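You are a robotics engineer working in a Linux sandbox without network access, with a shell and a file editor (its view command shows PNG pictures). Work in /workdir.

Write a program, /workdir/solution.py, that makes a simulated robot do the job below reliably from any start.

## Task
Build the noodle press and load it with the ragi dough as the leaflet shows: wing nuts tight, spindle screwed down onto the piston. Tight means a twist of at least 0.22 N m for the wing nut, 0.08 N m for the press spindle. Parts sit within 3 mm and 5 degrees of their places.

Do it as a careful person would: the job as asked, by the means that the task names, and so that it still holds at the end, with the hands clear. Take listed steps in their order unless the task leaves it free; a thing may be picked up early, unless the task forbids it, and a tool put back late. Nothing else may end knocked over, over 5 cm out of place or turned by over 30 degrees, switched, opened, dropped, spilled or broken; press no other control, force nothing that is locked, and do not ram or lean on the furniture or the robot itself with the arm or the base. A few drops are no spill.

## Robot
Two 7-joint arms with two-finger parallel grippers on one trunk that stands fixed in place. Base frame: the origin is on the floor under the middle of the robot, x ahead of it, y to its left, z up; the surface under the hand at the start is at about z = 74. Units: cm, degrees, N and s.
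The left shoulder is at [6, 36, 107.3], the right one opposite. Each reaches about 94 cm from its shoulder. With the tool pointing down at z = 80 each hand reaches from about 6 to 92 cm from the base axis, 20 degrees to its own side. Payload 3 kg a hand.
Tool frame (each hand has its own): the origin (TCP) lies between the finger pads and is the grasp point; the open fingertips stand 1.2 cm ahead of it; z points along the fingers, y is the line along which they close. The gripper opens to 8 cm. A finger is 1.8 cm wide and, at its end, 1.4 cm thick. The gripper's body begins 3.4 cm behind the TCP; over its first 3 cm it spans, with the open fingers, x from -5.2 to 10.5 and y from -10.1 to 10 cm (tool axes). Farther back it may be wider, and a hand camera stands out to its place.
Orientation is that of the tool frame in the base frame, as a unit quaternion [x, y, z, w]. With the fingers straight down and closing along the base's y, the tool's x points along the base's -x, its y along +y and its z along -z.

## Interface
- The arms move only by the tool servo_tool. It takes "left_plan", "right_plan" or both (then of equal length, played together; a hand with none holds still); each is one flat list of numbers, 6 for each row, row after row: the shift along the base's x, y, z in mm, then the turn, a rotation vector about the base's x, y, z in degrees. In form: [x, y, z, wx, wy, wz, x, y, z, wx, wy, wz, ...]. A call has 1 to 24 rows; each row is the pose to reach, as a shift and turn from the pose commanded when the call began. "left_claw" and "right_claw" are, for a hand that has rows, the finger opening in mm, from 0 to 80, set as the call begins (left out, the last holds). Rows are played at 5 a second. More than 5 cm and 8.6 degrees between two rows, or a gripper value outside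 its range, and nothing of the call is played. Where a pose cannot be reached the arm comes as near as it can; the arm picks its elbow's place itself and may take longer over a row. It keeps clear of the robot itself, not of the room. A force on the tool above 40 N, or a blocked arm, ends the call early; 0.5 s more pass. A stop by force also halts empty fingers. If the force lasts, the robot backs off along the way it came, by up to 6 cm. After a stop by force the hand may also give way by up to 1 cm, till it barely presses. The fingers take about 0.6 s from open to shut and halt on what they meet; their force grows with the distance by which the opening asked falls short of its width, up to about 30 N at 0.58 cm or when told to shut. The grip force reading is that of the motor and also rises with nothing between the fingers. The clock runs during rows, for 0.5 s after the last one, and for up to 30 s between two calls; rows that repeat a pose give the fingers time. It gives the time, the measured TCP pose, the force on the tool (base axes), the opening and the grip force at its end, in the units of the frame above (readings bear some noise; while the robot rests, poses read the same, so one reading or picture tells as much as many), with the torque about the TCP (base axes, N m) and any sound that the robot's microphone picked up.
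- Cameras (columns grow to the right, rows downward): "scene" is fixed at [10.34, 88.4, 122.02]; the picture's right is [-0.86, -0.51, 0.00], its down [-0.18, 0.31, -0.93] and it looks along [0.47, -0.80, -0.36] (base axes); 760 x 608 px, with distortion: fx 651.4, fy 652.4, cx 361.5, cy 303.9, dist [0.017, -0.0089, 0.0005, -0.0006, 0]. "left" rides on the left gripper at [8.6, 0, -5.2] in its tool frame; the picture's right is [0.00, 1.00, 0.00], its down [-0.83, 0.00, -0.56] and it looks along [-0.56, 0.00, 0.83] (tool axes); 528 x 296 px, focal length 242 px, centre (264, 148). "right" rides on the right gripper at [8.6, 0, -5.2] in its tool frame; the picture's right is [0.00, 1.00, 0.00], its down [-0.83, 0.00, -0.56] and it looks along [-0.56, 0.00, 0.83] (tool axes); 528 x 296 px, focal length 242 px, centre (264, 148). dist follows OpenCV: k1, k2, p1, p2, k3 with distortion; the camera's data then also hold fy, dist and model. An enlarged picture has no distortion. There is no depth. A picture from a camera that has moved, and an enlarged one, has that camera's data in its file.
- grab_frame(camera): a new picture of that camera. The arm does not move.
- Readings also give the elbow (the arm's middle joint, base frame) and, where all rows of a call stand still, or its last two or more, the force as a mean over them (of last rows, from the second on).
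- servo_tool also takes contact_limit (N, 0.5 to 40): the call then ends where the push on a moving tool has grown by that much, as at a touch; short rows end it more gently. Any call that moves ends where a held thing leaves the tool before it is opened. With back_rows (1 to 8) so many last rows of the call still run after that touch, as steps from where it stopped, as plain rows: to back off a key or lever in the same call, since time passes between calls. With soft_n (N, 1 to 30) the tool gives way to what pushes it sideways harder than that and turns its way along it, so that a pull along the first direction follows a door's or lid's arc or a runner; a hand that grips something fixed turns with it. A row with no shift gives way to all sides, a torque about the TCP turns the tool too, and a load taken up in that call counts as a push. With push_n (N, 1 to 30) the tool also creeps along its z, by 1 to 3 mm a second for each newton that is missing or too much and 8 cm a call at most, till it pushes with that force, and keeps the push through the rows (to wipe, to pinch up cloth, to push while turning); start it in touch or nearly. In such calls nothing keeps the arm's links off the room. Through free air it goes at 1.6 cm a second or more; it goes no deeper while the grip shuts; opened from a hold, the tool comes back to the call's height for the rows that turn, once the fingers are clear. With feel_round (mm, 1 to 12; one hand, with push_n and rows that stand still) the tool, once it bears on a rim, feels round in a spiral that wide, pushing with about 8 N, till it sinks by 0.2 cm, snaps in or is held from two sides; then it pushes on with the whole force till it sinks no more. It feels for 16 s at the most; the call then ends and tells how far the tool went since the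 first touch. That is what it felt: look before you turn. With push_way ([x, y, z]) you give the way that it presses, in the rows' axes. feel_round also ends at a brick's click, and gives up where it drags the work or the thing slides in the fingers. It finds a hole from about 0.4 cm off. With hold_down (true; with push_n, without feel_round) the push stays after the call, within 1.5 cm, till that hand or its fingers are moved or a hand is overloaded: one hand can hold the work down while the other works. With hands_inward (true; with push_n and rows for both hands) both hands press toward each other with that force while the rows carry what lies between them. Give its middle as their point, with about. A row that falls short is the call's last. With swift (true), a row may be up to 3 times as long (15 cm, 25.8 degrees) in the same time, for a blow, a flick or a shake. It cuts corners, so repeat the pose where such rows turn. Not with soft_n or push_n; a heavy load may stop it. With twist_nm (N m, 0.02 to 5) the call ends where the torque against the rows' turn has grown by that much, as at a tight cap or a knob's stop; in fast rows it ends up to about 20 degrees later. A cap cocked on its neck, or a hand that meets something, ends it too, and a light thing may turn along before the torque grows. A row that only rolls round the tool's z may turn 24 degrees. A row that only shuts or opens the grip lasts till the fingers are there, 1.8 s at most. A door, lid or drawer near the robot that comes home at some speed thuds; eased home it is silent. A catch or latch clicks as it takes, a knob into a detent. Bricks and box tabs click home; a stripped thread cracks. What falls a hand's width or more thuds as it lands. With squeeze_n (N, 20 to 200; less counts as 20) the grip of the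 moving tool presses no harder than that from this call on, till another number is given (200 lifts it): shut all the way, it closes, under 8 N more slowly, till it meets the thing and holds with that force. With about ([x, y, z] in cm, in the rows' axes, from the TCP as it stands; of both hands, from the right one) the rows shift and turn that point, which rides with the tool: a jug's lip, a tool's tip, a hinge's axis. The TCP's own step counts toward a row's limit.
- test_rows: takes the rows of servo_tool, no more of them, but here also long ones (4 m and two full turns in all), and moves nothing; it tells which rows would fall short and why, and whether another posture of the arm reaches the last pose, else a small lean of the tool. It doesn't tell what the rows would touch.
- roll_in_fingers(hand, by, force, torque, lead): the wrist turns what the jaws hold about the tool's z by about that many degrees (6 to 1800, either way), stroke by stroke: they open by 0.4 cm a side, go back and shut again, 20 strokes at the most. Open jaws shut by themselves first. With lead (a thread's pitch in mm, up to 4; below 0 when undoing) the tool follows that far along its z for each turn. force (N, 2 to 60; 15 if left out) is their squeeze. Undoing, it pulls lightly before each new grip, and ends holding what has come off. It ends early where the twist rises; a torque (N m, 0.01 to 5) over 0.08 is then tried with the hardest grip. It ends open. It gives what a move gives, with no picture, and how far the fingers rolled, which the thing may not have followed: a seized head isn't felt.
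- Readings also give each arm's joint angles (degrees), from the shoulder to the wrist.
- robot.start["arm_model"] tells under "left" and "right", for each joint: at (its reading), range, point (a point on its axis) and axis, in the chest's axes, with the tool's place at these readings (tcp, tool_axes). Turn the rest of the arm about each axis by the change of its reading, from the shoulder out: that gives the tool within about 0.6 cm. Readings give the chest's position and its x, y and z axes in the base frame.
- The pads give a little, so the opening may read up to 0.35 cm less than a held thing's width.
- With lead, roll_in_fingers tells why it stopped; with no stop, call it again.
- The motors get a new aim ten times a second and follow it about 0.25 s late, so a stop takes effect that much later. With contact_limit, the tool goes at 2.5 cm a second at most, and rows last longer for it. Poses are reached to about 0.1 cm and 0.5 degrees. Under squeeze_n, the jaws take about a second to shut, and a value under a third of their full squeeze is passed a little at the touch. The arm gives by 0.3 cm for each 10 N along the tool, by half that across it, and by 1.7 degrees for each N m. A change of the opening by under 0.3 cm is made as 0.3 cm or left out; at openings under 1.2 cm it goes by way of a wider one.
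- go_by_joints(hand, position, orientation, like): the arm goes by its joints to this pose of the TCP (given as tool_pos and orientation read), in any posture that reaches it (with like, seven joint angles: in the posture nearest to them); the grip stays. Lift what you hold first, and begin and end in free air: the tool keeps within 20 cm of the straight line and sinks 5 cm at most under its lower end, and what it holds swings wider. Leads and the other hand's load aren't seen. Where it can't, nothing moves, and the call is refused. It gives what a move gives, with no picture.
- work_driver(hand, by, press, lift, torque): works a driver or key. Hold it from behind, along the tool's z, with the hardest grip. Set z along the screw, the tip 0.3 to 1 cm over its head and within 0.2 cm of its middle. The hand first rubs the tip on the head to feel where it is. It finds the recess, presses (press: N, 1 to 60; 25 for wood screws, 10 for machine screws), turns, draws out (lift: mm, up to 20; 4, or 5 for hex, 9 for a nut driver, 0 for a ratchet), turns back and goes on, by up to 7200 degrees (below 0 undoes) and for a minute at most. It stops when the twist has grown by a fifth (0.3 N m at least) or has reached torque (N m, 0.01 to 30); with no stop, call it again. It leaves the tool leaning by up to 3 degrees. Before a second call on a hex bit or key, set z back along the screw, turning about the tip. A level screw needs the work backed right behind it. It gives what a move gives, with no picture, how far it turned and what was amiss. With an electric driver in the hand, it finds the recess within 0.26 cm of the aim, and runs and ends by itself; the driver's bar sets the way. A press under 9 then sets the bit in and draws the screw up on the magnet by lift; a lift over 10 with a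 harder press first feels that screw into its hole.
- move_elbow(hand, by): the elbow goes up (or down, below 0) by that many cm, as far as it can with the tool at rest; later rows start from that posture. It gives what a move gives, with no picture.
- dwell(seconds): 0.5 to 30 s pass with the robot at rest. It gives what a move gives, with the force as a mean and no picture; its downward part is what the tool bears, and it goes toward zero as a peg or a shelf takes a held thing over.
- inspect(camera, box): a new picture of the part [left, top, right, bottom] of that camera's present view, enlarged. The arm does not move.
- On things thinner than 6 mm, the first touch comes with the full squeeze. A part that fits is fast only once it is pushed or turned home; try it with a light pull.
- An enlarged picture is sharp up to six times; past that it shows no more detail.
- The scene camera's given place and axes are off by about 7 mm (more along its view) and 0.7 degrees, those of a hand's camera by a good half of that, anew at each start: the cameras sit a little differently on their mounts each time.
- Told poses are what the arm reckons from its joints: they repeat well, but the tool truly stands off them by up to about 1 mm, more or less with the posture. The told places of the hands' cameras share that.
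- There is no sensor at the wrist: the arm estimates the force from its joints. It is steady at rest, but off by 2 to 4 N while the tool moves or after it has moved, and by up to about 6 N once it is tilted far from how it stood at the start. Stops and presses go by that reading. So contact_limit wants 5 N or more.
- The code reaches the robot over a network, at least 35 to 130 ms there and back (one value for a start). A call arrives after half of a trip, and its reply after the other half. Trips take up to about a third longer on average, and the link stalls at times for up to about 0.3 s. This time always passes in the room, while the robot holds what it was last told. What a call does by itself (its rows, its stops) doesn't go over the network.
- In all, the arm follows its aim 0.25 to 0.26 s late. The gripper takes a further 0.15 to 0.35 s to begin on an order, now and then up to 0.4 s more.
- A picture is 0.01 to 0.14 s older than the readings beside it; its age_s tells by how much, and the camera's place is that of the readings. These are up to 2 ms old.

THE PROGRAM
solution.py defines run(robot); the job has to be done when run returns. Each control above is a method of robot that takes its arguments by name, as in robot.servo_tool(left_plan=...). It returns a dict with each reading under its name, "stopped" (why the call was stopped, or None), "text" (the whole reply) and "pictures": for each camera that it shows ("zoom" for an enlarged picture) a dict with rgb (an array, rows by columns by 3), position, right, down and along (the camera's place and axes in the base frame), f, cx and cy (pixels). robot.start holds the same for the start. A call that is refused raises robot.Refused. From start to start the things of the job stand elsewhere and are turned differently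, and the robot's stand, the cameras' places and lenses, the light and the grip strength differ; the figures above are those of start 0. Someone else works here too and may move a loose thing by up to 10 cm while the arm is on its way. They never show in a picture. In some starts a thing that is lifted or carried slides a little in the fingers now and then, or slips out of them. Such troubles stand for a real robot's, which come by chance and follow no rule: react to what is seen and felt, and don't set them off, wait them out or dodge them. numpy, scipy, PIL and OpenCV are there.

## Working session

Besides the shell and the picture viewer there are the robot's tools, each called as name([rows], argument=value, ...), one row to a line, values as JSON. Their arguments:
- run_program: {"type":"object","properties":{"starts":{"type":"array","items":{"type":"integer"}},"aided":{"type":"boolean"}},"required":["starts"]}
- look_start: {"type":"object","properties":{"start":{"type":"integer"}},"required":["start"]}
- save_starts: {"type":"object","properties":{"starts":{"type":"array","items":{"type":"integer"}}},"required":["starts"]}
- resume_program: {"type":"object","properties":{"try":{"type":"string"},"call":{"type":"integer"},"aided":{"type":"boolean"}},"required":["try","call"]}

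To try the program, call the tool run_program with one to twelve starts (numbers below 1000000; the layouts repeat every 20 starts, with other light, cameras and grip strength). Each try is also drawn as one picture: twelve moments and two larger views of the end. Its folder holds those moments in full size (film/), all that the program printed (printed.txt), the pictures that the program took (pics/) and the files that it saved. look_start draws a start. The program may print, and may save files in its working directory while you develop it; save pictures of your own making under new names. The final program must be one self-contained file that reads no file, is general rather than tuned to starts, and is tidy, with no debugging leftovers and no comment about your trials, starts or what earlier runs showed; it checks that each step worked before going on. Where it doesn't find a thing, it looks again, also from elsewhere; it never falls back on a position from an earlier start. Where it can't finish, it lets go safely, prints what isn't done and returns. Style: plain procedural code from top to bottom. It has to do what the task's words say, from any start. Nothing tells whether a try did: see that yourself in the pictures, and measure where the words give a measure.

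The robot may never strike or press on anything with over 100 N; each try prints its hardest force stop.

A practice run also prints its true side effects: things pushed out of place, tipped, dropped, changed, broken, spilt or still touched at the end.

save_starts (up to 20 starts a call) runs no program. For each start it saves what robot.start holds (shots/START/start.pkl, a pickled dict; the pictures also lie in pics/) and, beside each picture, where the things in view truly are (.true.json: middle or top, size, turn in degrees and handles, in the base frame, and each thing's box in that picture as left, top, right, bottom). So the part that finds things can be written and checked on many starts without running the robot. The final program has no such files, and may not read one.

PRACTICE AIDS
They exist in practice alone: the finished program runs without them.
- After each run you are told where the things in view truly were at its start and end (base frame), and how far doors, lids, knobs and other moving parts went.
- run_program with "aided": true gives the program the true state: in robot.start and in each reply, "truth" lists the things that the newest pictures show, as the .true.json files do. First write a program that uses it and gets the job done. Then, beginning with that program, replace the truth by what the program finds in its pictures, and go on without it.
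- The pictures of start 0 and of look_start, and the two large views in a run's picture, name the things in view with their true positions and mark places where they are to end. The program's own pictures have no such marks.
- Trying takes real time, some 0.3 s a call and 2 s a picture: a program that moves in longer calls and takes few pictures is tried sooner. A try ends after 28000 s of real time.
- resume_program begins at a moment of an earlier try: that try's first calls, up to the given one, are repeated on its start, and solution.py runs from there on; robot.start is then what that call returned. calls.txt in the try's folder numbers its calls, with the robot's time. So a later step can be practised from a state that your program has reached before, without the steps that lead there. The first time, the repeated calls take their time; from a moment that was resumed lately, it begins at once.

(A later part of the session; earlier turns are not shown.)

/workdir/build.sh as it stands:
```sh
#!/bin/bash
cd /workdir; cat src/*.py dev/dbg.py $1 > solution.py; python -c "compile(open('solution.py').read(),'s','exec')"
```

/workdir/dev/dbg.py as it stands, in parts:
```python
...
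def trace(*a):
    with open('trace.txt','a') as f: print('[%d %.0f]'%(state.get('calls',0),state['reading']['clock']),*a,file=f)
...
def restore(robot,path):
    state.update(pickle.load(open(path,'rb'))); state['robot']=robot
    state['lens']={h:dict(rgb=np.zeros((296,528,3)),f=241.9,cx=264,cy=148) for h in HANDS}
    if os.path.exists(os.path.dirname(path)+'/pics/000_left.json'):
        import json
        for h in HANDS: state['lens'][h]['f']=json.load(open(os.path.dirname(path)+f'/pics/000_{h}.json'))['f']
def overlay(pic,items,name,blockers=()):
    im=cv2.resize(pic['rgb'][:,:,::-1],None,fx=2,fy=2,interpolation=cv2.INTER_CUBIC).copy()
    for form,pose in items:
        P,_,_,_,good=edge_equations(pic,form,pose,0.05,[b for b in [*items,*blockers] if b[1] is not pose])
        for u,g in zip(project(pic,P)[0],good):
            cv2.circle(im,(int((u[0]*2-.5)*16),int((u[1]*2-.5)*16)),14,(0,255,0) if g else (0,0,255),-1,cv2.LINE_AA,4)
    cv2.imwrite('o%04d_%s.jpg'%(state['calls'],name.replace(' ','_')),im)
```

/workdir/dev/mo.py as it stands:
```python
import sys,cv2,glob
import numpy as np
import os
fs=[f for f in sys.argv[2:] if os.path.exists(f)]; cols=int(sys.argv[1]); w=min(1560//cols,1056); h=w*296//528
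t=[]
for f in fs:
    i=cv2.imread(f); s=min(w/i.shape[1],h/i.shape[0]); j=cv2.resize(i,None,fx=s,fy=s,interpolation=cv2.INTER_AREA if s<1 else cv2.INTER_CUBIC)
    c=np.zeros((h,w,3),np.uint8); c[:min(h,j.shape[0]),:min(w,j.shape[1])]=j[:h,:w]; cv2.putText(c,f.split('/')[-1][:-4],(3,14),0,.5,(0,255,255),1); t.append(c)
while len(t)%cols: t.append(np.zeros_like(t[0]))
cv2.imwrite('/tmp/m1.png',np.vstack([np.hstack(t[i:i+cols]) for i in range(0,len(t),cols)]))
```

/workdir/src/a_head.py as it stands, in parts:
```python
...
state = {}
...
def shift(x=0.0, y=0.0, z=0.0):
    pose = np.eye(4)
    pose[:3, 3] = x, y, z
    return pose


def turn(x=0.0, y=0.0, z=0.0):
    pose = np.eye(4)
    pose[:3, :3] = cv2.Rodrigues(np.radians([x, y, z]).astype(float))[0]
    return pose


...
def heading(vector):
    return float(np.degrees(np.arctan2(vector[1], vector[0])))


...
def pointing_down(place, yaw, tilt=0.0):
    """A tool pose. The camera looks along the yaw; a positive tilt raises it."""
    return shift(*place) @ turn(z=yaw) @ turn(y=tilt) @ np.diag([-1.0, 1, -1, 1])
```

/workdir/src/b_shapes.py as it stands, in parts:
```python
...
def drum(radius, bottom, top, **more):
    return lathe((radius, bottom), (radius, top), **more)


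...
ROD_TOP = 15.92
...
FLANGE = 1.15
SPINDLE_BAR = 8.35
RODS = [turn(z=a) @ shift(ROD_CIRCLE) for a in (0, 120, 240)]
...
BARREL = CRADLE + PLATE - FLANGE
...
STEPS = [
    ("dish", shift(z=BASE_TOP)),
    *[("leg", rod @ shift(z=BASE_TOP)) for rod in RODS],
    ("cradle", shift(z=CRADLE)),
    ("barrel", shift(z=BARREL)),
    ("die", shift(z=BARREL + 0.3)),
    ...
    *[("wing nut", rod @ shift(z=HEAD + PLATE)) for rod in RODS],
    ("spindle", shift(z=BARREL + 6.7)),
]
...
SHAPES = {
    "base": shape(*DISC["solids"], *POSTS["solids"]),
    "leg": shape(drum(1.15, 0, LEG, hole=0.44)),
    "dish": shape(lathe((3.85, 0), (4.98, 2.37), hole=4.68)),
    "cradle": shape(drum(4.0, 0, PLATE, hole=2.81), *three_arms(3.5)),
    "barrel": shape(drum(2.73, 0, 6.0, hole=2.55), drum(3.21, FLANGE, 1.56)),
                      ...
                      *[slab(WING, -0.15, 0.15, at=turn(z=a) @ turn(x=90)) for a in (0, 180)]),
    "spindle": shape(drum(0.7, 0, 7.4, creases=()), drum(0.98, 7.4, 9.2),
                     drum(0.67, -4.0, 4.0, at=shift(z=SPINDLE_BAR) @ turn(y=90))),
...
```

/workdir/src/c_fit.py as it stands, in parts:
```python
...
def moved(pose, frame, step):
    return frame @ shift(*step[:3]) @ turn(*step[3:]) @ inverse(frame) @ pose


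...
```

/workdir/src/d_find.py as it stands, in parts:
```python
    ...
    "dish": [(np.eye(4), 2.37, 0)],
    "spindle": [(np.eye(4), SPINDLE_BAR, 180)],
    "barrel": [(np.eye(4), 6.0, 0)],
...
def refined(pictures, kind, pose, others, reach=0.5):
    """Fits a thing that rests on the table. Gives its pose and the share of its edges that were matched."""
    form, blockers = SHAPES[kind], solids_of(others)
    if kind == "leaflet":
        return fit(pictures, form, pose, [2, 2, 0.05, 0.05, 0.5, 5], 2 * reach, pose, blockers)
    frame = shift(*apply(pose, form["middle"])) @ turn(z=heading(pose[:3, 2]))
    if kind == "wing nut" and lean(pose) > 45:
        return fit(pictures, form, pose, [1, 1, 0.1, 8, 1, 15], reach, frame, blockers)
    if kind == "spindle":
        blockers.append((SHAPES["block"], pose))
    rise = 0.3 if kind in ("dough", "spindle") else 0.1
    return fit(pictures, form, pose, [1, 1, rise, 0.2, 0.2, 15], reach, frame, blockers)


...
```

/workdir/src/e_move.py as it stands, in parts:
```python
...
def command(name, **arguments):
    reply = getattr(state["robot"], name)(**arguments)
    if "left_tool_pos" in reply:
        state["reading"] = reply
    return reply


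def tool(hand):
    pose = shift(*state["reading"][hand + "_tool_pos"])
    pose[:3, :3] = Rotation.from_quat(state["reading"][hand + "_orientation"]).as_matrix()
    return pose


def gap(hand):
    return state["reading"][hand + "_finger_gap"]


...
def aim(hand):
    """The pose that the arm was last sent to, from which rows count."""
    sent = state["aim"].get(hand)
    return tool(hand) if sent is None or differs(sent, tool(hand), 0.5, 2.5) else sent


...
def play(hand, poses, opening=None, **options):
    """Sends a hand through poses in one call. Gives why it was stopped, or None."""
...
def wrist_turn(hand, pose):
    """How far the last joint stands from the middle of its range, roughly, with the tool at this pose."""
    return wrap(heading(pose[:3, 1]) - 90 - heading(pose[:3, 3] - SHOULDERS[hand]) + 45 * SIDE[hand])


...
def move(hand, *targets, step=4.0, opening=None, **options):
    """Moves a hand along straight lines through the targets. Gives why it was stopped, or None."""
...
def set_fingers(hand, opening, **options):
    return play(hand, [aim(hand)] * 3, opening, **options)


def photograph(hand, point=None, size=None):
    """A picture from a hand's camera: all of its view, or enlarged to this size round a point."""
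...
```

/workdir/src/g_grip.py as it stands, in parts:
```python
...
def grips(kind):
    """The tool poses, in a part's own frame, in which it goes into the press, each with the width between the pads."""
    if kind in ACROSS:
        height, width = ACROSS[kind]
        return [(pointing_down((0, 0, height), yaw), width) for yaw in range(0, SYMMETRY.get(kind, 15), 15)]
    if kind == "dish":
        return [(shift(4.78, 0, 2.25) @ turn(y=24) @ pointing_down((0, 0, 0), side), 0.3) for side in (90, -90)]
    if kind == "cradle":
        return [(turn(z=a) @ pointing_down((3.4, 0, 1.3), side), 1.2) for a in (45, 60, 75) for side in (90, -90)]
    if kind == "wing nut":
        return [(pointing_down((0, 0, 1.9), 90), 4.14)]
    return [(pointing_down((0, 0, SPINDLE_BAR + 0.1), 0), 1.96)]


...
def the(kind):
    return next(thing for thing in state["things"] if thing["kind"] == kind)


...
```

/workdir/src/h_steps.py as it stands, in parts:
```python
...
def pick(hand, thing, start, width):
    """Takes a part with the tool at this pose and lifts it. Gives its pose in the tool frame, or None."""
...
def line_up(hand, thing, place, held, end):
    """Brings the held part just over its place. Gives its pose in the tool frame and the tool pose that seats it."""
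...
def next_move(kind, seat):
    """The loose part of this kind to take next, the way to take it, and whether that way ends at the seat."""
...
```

resume_program(try="020_start4", call=496)

```text
start 4: the program ran to its end; ended at 910 s after 200 calls; force stops 0; side effects: none; picture: runs/021_start4/film.png
truly, at the start (base frame, cm): press base middle [48.0, 25.0, 82.0], turned -90.0 degrees; steel noodle dish middle [31.1, 40.6, 75.2], turned 25.0 degrees; barrel cradle middle [54.7, 43.6, 75.8], turned -84.0 degrees; head plate middle [58.4, 61.8, 75.0], turned -173.0 degrees; press barrel middle [58.3, -0.7, 77.0], turned -36.0 degrees; noodle die middle [29.7, -4.9, 74.6], turned -76.0 degrees; ragi dough middle [31.7, 6.5, 75.9], turned -91.0 degrees; brass piston middle [32.2, 24.2, 75.6], turned 50.0 degrees; black press leg middle [51.3, -17.0, 76.7], turned -45.0 degrees; steel press sleeve middle [48.3, 3.3, 77.1], turned -16.0 degrees; black press leg middle [43.2, -2.1, 76.7], turned 57.0 degrees; steel press sleeve middle [40.5, 8.4, 77.1], turned -57.0 degrees; black press leg middle [55.9, -12.5, 76.7], turned -178.0 degrees; steel press sleeve middle [37.3, -16.4, 77.1], turned 48.0 degrees; wing nut middle [52.1, 10.9, 74.9], turned -21.0 degrees; wing nut middle [49.1, -4.7, 74.9], turned -67.0 degrees
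truly, at the end (base frame, cm): press base middle [47.9, 25.0, 82.0], turned -92.0 degrees; steel noodle dish middle [47.9, 24.9, 77.0], turned -8.0 degrees; barrel cradle middle [47.0, 26.5, 81.7], turned 28.0 degrees; head plate middle [46.9, 23.7, 89.3], turned 148.0 degrees; press barrel middle [47.9, 25.0, 83.9], turned -6.0 degrees; brass piston middle [47.9, 25.0, 86.1], turned 62.0 degrees; black press leg middle [54.6, 24.8, 78.5], turned 26.0 degrees; steel press sleeve middle [44.7, 31.1, 85.2], turned -4.0 degrees; black press leg middle [44.3, 19.3, 78.5], turned -88.0 degrees; steel press sleeve middle [44.3, 19.3, 85.2], turned -26.0 degrees; black press leg middle [44.7, 31.0, 78.5], turned -147.0 degrees; steel press sleeve middle [54.7, 24.8, 85.2], turned 89.0 degrees; wing nut middle [52.1, 10.9, 74.9], turned -21.0 degrees; wing nut middle [49.1, -4.7, 74.9], turned -67.0 degrees; wing nut middle [54.7, 24.8, 90.1], turned -164.0 degrees; press spindle middle [41.4, 53.3, 79.0], turned -79.0 degrees
```

```bash
cd /workdir && cat runs/021_start4/trace.txt | cut -c1-250; python dev/mo.py 4 runs/021_start4/o*.jpg
```

```text
[506 697] dwell 0.5 [0.19 0.11 0.1  0.08 0.08 0.08 0.02 0.08 0.06 0.02] 0.082 0.04578209256903839
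[516 733] dwell 3 [ 0.03  0.03  0.    0.04  0.07 -0.02 -0.03  0.07  0.09  0.03] 0.031000000000000007 0.03726929030716845
[527 746] open [0.06 0.06 0.06 0.06 0.06 0.06 0.06 0.06 0.07 0.07] 0.06200000000000001 0.0040000000000000036
[528 746] open nut   0.01  -0.06  -0.02 rv [  0.01  -0.   110.28] 0.89
[530 748] across nut  -0.03   0.03   0.02 rv [ -0.     0.01 109.91] 0.90
[533 753] hub dz -0.97 j7 82 yaw -155.8 F [4.0, -0.1, 1.4] Tz 0.0 gap 1.62
[534 753] hub nut  -0.01  -0.12  -0.01 rv [  0.02   0.   109.08] 0.90
[539 758] more0 0.18 dz -0.97 j7 77 yaw -160.6 F [0.4, 0.6, 2.3] Tz 0.19 gap 1.62
[544 763] more1 0.22 dz -0.97 j7 73 yaw -165.5 F [1.5, -1.1, 1.8] Tz 0.2 gap 1.62
[549 768] more2 0.17 dz -0.97 j7 68 yaw -170.3 F [1.6, -0.1, 1.3] Tz 0.17 gap 1.65
[550 768] m2 nut   0.02  -0.11  -0.02 rv [  0.01  -0.   106.76] 0.77
[555 774] more3 0.06 dz -0.97 j7 63 yaw -175.5 F [0.3, 1.0, 1.1] Tz 0.06 gap 1.68
[560 779] more4 0.21 dz -0.97 j7 58 yaw 179.5 F [1.7, -0.3, 1.1] Tz 0.22 gap 1.68
[565 784] more5 0.05 dz -0.97 j7 53 yaw 174.4 F [0.6, -0.5, 0.8] Tz 0.03 gap 1.68
[566 784] m5 nut  -0.06  -0.11  -0.03 rv [  0.01  -0.01 106.71] 0.80
[571 789] more6 0.01 dz -0.97 j7 48 yaw 169.3 F [1.3, 0.1, 1.0] Tz 0.02 gap 1.65
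[576 794] more7 0.19 dz -0.97 j7 44 yaw 164.6 F [4.6, 0.1, 0.2] Tz 0.15 gap 1.62
[581 799] more8 0.25 dz -0.97 j7 39 yaw 159.6 F [1.9, 0.7, 0.4] Tz 0.15 gap 1.62
[582 799] m8 nut  -0.04  -0.11  -0.03 rv [  0.    -0.02 103.5 ] 0.88
[587 805] more9 0.34 dz -0.97 j7 34 yaw 154.7 F [-0.1, -0.2, 2.0] Tz 0.29 gap 1.65
[592 810] more10 0.30 dz -0.97 j7 29 yaw 149.8 F [0.4, -0.7, 1.1] Tz 0.25 gap 1.65
[597 815] more11 0.30 dz -0.97 j7 24 yaw 144.9 F [2.5, -2.9, 0.1] Tz 0.18 gap 1.65
[598 815] m11 nut  -0.05  -0.10  -0.05 rv [-0.   -0.02 88.76] 0.92
[603 820] more12 0.48 dz -0.97 j7 20 yaw 140.1 F [2.1, 0.2, 1.0] Tz 0.34 gap 1.65
[608 825] more13 0.43 dz -0.97 j7 15 yaw 135.0 F [3.0, -0.7, 0.9] Tz 0.34 gap 1.65
[613 830] more14 0.54 dz -0.97 j7 10 yaw 130.1 F [2.8, -3.5, 1.1] Tz 0.42 gap 1.65
[614 830] m14 nut  -0.09  -0.11   0.00 rv [ 0.   -0.02 74.41] 0.92
[619 836] more15 0.42 dz -0.97 j7 6 yaw 125.1 F [2.1, -3.9, 0.5] Tz 0.34 gap 1.65
[624 841] more16 0.57 dz -0.98 j7 1 yaw 120.3 F [2.4, -3.0, 1.4] Tz 0.47 gap 1.68
[629 846] more17 0.61 dz -0.98 j7 -3 yaw 115.7 F [2.6, -3.9, 0.4] Tz 0.63 gap 1.68
[630 846] m17 nut  -0.08  -0.10  -0.02 rv [ 0.   -0.02 61.08] 0.86
[635 851] more18 0.81 dz -0.98 j7 -8 yaw 110.8 F [1.3, -4.2, 1.4] Tz 0.68 gap 1.68
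[640 856] more19 1.04 dz -0.98 j7 -13 yaw 106.0 F [3.3, -4.1, 0.8] Tz 1.01 gap 1.71
[645 861] more20 1.19 dz -0.98 j7 -17 yaw 101.3 F [2.8, -3.3, 0.1] Tz 1.08 gap 1.8
[646 861] m20 nut  -0.09  -0.09  -0.00 rv [-0.   -0.02 49.14] 0.90
[651 866] more21 1.19 dz -0.98 j7 -22 yaw 96.4 F [5.4, -1.4, 0.4] Tz 1.11 gap 1.86
[656 872] more22 1.22 dz -0.97 j7 -26 yaw 91.5 F [4.7, -1.7, 0.8] Tz 1.1 gap 1.97
[661 877] more23 1.31 dz -0.97 j7 -31 yaw 86.4 F [6.4, -0.9, 0.9] Tz 1.16 gap 2.06
[662 877] m23 nut  -0.08  -0.10  -0.03 rv [-0.   -0.02 39.28] 0.87
[667 882] more24 1.38 dz -0.97 j7 -36 yaw 81.3 F [5.7, -4.4, 1.9] Tz 1.21 gap 2.12
[672 887] more25 1.42 dz -0.97 j7 -40 yaw 76.6 F [5.7, -4.0, 1.3] Tz 1.3 gap 2.2
[677 892] more26 1.56 dz -0.96 j7 -45 yaw 71.5 F [7.0, -3.9, 0.5] Tz 1.36 gap 2.29
[678 892] m26 nut  -0.09  -0.12  -0.04 rv [-0.01 -0.01 28.22] 0.86
[683 897] more27 1.49 dz -0.97 j7 -49 yaw 66.8 F [2.1, -5.0, 1.3] Tz 1.32 gap 2.38
[688 902] more28 1.57 dz -0.97 j7 -53 yaw 62.1 F [1.3, -6.4, 0.8] Tz 1.4 gap 2.41
[693 908] more29 1.75 dz -0.97 j7 -58 yaw 56.9 F [-0.2, -6.0, 2.5] Tz 1.52 gap 2.49
[694 908] m29 nut  -0.07  -0.16  -0.04 rv [-0.01  0.   16.  ] 0.80
[695 910]    > left hand out of reach, approached as far as the arm can: row 1 (row 1: the arm can't take that pose from this posture; short by 0.0 cm and 5.0 degrees)
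[696 910] end nut  -0.08  -0.18  -0.05 rv [-0.    0.   15.58] 0.77
```

View /tmp/m1.png

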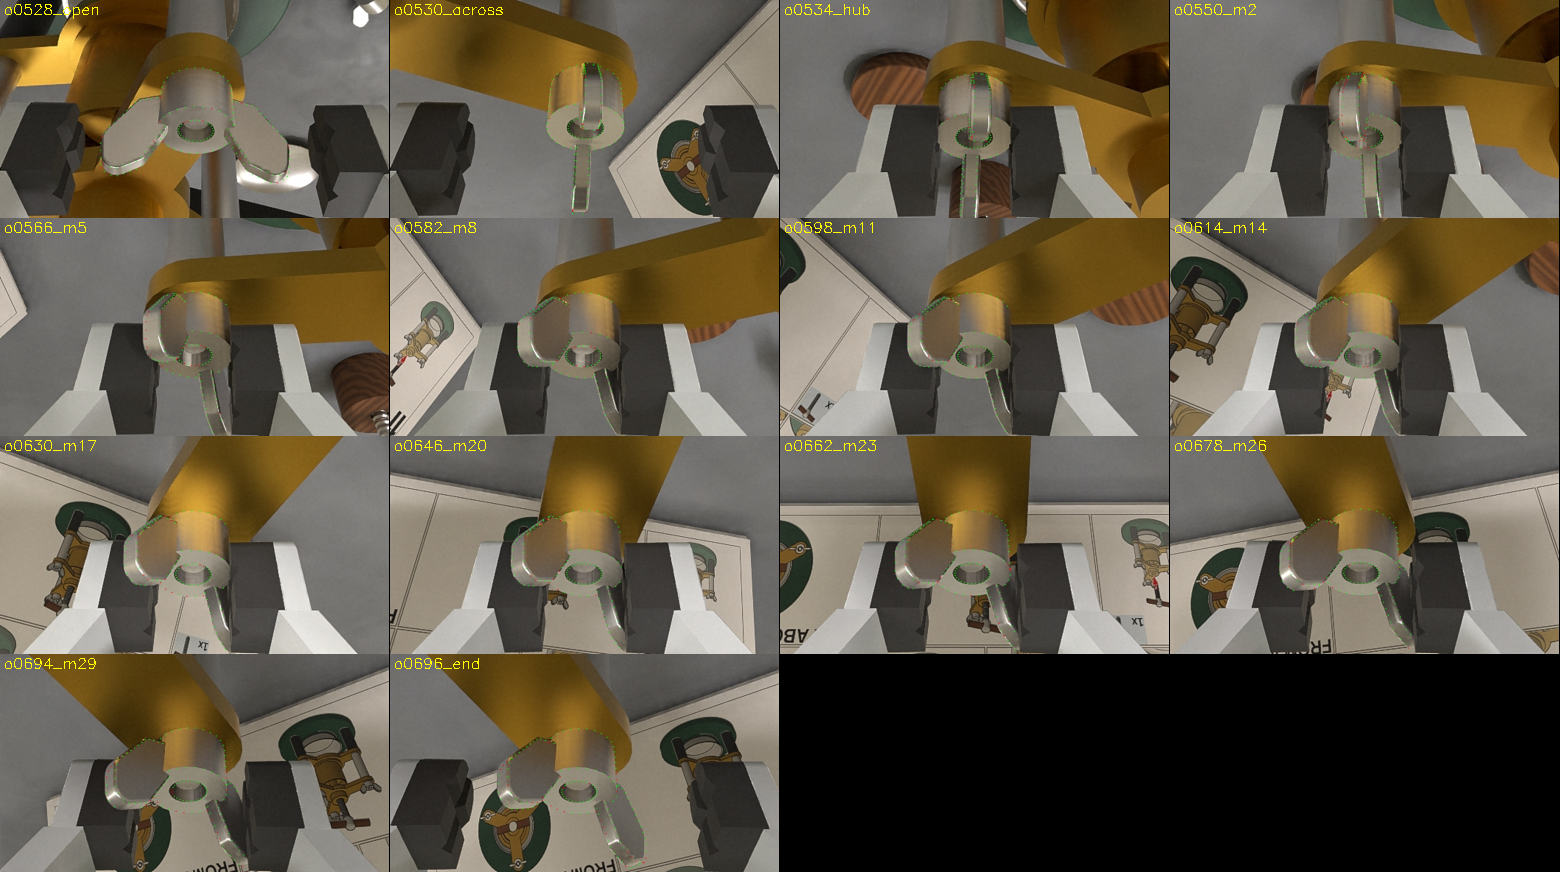

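```bash
cd /workdir && python - <<'E'
import re
def sub(f,a,b,n=1):
    s=open(f).read(); assert s.count(a)>=1,(f,a); open(f,'w').write(s.replace(a,b) if n==0 else s.replace(a,b,n))
sub('src/b_shapes.py','SPINDLE_BAR = 8.35','SPINDLE_BAR = 7.55')
sub('src/b_shapes.py','drum(0.7, 0, 7.4, creases=()), drum(0.98, 7.4, 9.2)','drum(0.7, 0, 6.6, creases=()), drum(0.98, 6.6, 8.4)')
sub('src/b_shapes.py','("spindle", shift(z=BARREL + 6.7))','("spindle", shift(z=BARREL + 6.8))')
sub('src/d_find.py','"spindle": [(np.eye(4), SPINDLE_BAR, 180)]','"spindle": [(shift(z=0.8), SPINDLE_BAR + 0.8, 180)]')
sub('src/d_find.py','blockers.append((SHAPES["block"], pose))','blockers.append((SHAPES["block"], shift(z=-0.8) @ pose))')
sub('src/g_grip.py','return [(pointing_down((0, 0, 1.9), 90), 4.14)]','return [(pointing_down((0, 0, 1.55), 0), 1.76)]')
sub('src/g_grip.py','SPINDLE_BAR + 0.1), 0)','SPINDLE_BAR + 0.3), 0)')
E
cat > dev/x9.py <<'E'
def roll(hand, angle, sink, step, **options):
    start, count = aim(hand), int(np.ceil(abs(angle) / step))
    return play(hand, [shift(z=-sink * t) @ start @ turn(z=angle * t) for t in np.arange(1, count + 1) / count], **options)

def run(robot):
    restore(robot,'/workdir/runs/017_start4/nut.pkl')
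    the('spindle')['pose']=shift(z=0.8)@the('spindle')['pose']
    kind,place=STEPS[13]; seat=the('base')['pose']@place
    thing,(hand,start,end,width),direct=next_move(kind,seat)
    trace(hand,direct)
    held=pick(hand,thing,start,width)
    g=grips(kind)[0][0]
    place=place@turn(z=120-wrist_turn(hand,seat@g))
    end=the('base')['pose']@place@g
    held,goal=line_up(hand,thing,place,held,end)
    top=goal[2,3]+ROD_TOP-place[2,3]
    def st(tag):
        r=state['reading']; trace(tag,'dz %.2f (%.2f) j7 %.0f yaw %.1f'%(tool(hand)[2,3]-top,aim(hand)[2,3]-top,r[hand+'_joint angles'][6],wrist_turn(hand,tool(hand))),(tool(hand)-aim(hand))[:2,3],'F',r[hand+'_ft_force'],'Tz',r[hand+'_wrist_torque'][2],'gap',gap(hand))
    def snap(tag): overlay(photograph(hand,(tool(hand)@held)[:3,3],5),[(SHAPES[kind],tool(hand)@held)],tag)
    st('over'); snap('over')
    move(hand,goal,step=0.1,contact_limit=6); st('touch')
    move(hand,shift(z=tool(hand)[2,3]-goal[2,3])@goal); st('aim')
    axis=shift(*(tool(hand)@held)[:3,3]); a=aim(hand)
    for k in range(2):
        a=aim(hand)
        play(hand,[moved(a,axis,[0,0,-0.125*7.5*i/360,0,0,-7.5*i]) for i in range(1,17)],twist_nm=0.6); st('turn%d'%k)
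    snap('turned')
    a=aim(hand); move(hand,shift(z=.4)@a,step=.1); st('pull'); move(hand,shift(z=.15)@a); st('back')
    centre=axis[:2,3].copy()
    for k in range(18):
        set_fingers(hand,5.4)
        move(hand,pointing_down((*centre,aim(hand)[2,3]),heading(aim(hand)[:3,1])-90))
        roll(hand,-180,0,22.5)
        if k%4==0: snap('open')
        set_fingers(hand,0); st('shut'); before=(tool(hand)-aim(hand))[:2,3]; z=aim(hand)[2,3]
        angle=wrist_turn(hand,aim(hand))+90
        s=roll(hand,angle,min(0.125*angle/360,z-goal[2,3]),15 if z>goal[2,3]+0.2 else 8,twist_nm=0.6); st('stroke%d'%k)
        if s: break
        centre+=(before+(tool(hand)-aim(hand))[:2,3])/4
    for i in range(3): command('dwell',seconds=.5); st('rest')
    snap('tight'); set_fingers(hand,5.4); st('open'); snap('open')
E
./build.sh dev/x9.py
```

```text
(no output)
```

resume_program(try="017_start4", call=346)

```text
start 4: the program ran to its end; ended at 653 s after 92 calls; force stops 0; side effects: none; picture: runs/022_start4/film.png
truly, at the start (base frame, cm): press base middle [48.0, 25.0, 82.0], turned -90.0 degrees; steel noodle dish middle [31.1, 40.6, 75.2], turned 25.0 degrees; barrel cradle middle [54.7, 43.6, 75.8], turned -84.0 degrees; head plate middle [58.4, 61.8, 75.0], turned -173.0 degrees; press barrel middle [58.3, -0.7, 77.0], turned -36.0 degrees; noodle die middle [29.7, -4.9, 74.6], turned -76.0 degrees; ragi dough middle [31.7, 6.5, 75.9], turned -91.0 degrees; brass piston middle [32.2, 24.2, 75.6], turned 50.0 degrees; black press leg middle [51.3, -17.0, 76.7], turned -45.0 degrees; steel press sleeve middle [48.3, 3.3, 77.1], turned -16.0 degrees; black press leg middle [43.2, -2.1, 76.7], turned 57.0 degrees; steel press sleeve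 middle [40.5, 8.4, 77.1], turned -57.0 degrees; black press leg middle [55.9, -12.5, 76.7], turned -178.0 degrees; steel press sleeve middle [37.3, -16.4, 77.1], turned 48.0 degrees; wing nut middle [52.1, 10.9, 74.9], turned -21.0 degrees; wing nut middle [49.1, -4.7, 74.9], turned -67.0 degrees
truly, at the end (base frame, cm): press base middle [48.0, 25.0, 82.0], turned -90.0 degrees; steel noodle dish middle [48.0, 24.9, 77.0], turned -7.0 degrees; barrel cradle middle [47.1, 26.4, 81.7], turned 30.0 degrees; head plate middle [47.1, 23.5, 89.3], turned 150.0 degrees; press barrel middle [47.9, 25.0, 83.9], turned -4.0 degrees; brass piston middle [48.0, 24.9, 86.1], turned 64.0 degrees; black press leg middle [54.7, 25.0, 78.5], turned 28.0 degrees; steel press sleeve middle [44.6, 30.9, 85.2], turned -2.0 degrees; black press leg middle [44.6, 19.1, 78.5], turned -87.0 degrees; steel press sleeve middle [44.5, 19.2, 85.2], turned -25.0 degrees; black press leg middle [44.6, 30.9, 78.5], turned -145.0 degrees; steel press sleeve middle [54.7, 25.0, 85.2], turned 91.0 degrees; wing nut middle [49.1, -4.7, 74.9], turned -67.0 degrees; wing nut middle [54.8, 24.9, 90.1], turned -3.0 degrees; press spindle middle [41.4, 53.3, 79.0], turned -79.0 degrees; wooden rest middle [53.1, 43.4, 74.7], turned -91.0 degrees
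```

```bash
cd /workdir && cat runs/022_start4/trace.txt | cut -c1-200; python dev/mo.py 4 runs/022_start4/o*.jpg
```

```text
[346 493] left True
[348 498] sight wing nut   0.10  -0.20   0.09 rv [ 0.01 -0.02 -0.69] 0.90
[350 499] sight wing nut  -0.13  -0.00   0.14 rv [ 0.01 -0.02  0.99] 0.80
[352 503] gripped p [34.66 -9.13 75.57] rv [   0.28    0.14 -119.9 ] F [0.8, 0.1, 1.2] Tz 0.1 gap 1.65 37.3
[353 503] held wing nut   0.12  -0.04  -0.10 rv [ 0.18 -0.87 -0.28] 0.78
[355 504] held wing nut   0.04   0.01  -0.03 rv [ 0.17 -0.05  0.06] 0.87
[358 512] held wing nut   0.10   0.05   0.05 rv [0.11 0.38 0.11] 0.93
[360 512] press  -0.00   0.00  -0.03 rv [-0.01  0.02 -0.08] 0.84
[361 513] err [-0.11  0.03  0.4 ] [-0.37  0.22 -0.02]
[361 513] over dz 0.40 (0.40) j7 30 yaw 119.4 [-0.11  0.03] F [0.6, 0.0, 2.1] Tz 0.04 gap 1.65
[363 515] STOP stopped in row 7 (left hand): the force on the tool changed by as much as was asked; the commanded p
[363 515] touch dz -0.05 (-0.05) j7 30 yaw 119.5 [-0.03 -0.04] F [1.5, -0.4, 1.7] Tz -0.03 gap 1.65
[364 516] aim dz -0.05 (-0.05) j7 30 yaw 119.5 [-0.03 -0.04] F [1.1, -0.2, 1.8] Tz -0.03 gap 1.65
[365 520] turn0 dz -0.12 (-0.09) j7 -81 yaw -0.1 [0.06 0.29] F [3.7, 9.3, 0.2] Tz -0.05 gap 1.65
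[366 524] turn1 dz -0.13 (-0.13) j7 -185 yaw -120.2 [0.29 0.04] F [16.3, -0.2, -4.4] Tz 0.2 gap 1.65
[368 526] pull dz 0.00 (0.27) j7 -184 yaw -120.2 [ 0.14 -0.02] F [12.1, -0.4, -10.9] Tz 0.16 gap 1.65
[369 526] back dz -0.11 (0.02) j7 -185 yaw -120.1 [ 0.27 -0.04] F [14.4, -0.9, -6.8] Tz 0.18 gap 1.65
[374 534] shut dz 0.03 (0.02) j7 -26 yaw 59.9 [-0.1   0.01] F [1.8, 2.5, 0.6] Tz -0.07 gap 1.62
[375 536] stroke0 dz -0.03 (-0.03) j7 -160 yaw -90.2 [0.25 0.11] F [12.3, 3.5, 0.6] Tz -0.02 gap 1.62
[379 544] shut dz 0.04 (-0.03) j7 2 yaw 89.9 [-0.03 -0.06] F [2.6, -2.5, 0.0] Tz 0.01 gap 1.62
[380 546] stroke1 dz -0.03 (-0.10) j7 -160 yaw -90.3 [0.15 0.05] F [7.9, 0.0, 0.1] Tz -0.15 gap 1.62
[384 554] shut dz -0.04 (-0.10) j7 2 yaw 89.9 [-0.11 -0.1 ] F [3.3, -3.5, 0.0] Tz -0.16 gap 1.62
[385 557] stroke2 dz -0.08 (-0.16) j7 -161 yaw -90.6 [0.13 0.07] F [7.8, -0.5, 0.2] Tz -0.06 gap 1.62
[389 565] shut dz -0.09 (-0.16) j7 2 yaw 89.9 [-0.08 -0.05] F [1.4, -0.6, 0.2] Tz -0.13 gap 1.62
[390 568] stroke3 dz -0.14 (-0.22) j7 -161 yaw -90.4 [0.1  0.05] F [7.7, 0.1, 0.3] Tz -0.03 gap 1.62
[395 575] shut dz -0.19 (-0.22) j7 2 yaw 89.8 [-0.07 -0.06] F [3.1, -2.3, 0.1] Tz 0.03 gap 1.62
[396 578] stroke4 dz -0.25 (-0.28) j7 -162 yaw -90.5 [0.09 0.05] F [6.9, 0.6, 0.4] Tz 0.07 gap 1.62
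[400 585] shut dz -0.27 (-0.28) j7 2 yaw 90.0 [-0.08 -0.07] F [2.0, -1.2, 0.7] Tz -0.03 gap 1.62
[401 588] stroke5 dz -0.32 (-0.35) j7 -163 yaw -90.5 [0.1  0.04] F [7.5, 1.3, 0.2] Tz 0.02 gap 1.62
[405 596] shut dz -0.30 (-0.35) j7 1 yaw 90.0 [-0.06 -0.06] F [2.4, -0.4, 1.0] Tz -0.03 gap 1.62
[406 599] stroke6 dz -0.36 (-0.41) j7 -162 yaw -90.3 [0.08 0.05] F [7.9, 0.4, 0.4] Tz -0.03 gap 1.62
[410 606] shut dz -0.36 (-0.41) j7 2 yaw 90.1 [-0.04 -0.03] F [1.9, -1.4, 0.9] Tz 0.0 gap 1.62
[411 609] stroke7 dz -0.42 (-0.47) j7 -163 yaw -90.4 [0.05 0.03] F [5.3, -0.9, 0.4] Tz 0.12 gap 1.62
[416 616] shut dz -0.42 (-0.47) j7 1 yaw 90.0 [-0.08 -0.05] F [1.3, -1.0, -0.3] Tz -0.04 gap 1.62
[417 619] stroke8 dz -0.47 (-0.53) j7 -163 yaw -90.6 [0.08 0.05] F [9.1, -0.9, 0.7] Tz 0.13 gap 1.62
[421 626] shut dz -0.49 (-0.53) j7 1 yaw 89.9 [-0.06 -0.03] F [2.5, -2.0, 0.6] Tz 0.1 gap 1.62
[422 629] stroke9 dz -0.57 (-0.60) j7 -164 yaw -90.4 [0.05 0.05] F [4.2, 0.5, 1.3] Tz 0.2 gap 1.62
[426 636] shut dz -0.54 (-0.60) j7 1 yaw 89.9 [-0.06 -0.07] F [1.6, -2.0, 0.4] Tz -0.01 gap 1.62
[427 639] stroke10 dz -0.59 (-0.66) j7 -164 yaw -90.2 [0.04 0.01] F [4.7, 0.1, 0.6] Tz 0.07 gap 1.62
[431 646] shut dz -0.61 (-0.66) j7 1 yaw 90.1 [-0.07 -0.04] F [2.1, -1.7, 1.6] Tz 0.12 gap 1.62
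[432 648] STOP stopped in row 6 (left hand): the torque grew by the amount asked; the commanded pose is now the mea
[432 648] stroke11 dz -0.61 (-0.61) j7 -63 yaw 22.2 [0. 0.] F [0.1, 1.0, 0.1] Tz -0.04 gap 1.62
[433 649] rest dz -0.61 (-0.61) j7 -63 yaw 22.4 [0. 0.] F [-1.1, 0.7, 0.9] Tz -0.06 gap 1.62
[434 650] rest dz -0.61 (-0.61) j7 -63 yaw 22.5 [0. 0.] F [-0.5, 1.0, 0.2] Tz -0.15 gap 1.62
[435 651] rest dz -0.61 (-0.61) j7 -63 yaw 22.5 [0. 0.] F [0.4, 1.2, 0.2] Tz -0.01 gap 1.62
[437 653] open dz -0.61 (-0.61) j7 -63 yaw 22.5 [0. 0.] F [0.8, 0.0, 0.1] Tz 0.04 gap 5.42
```

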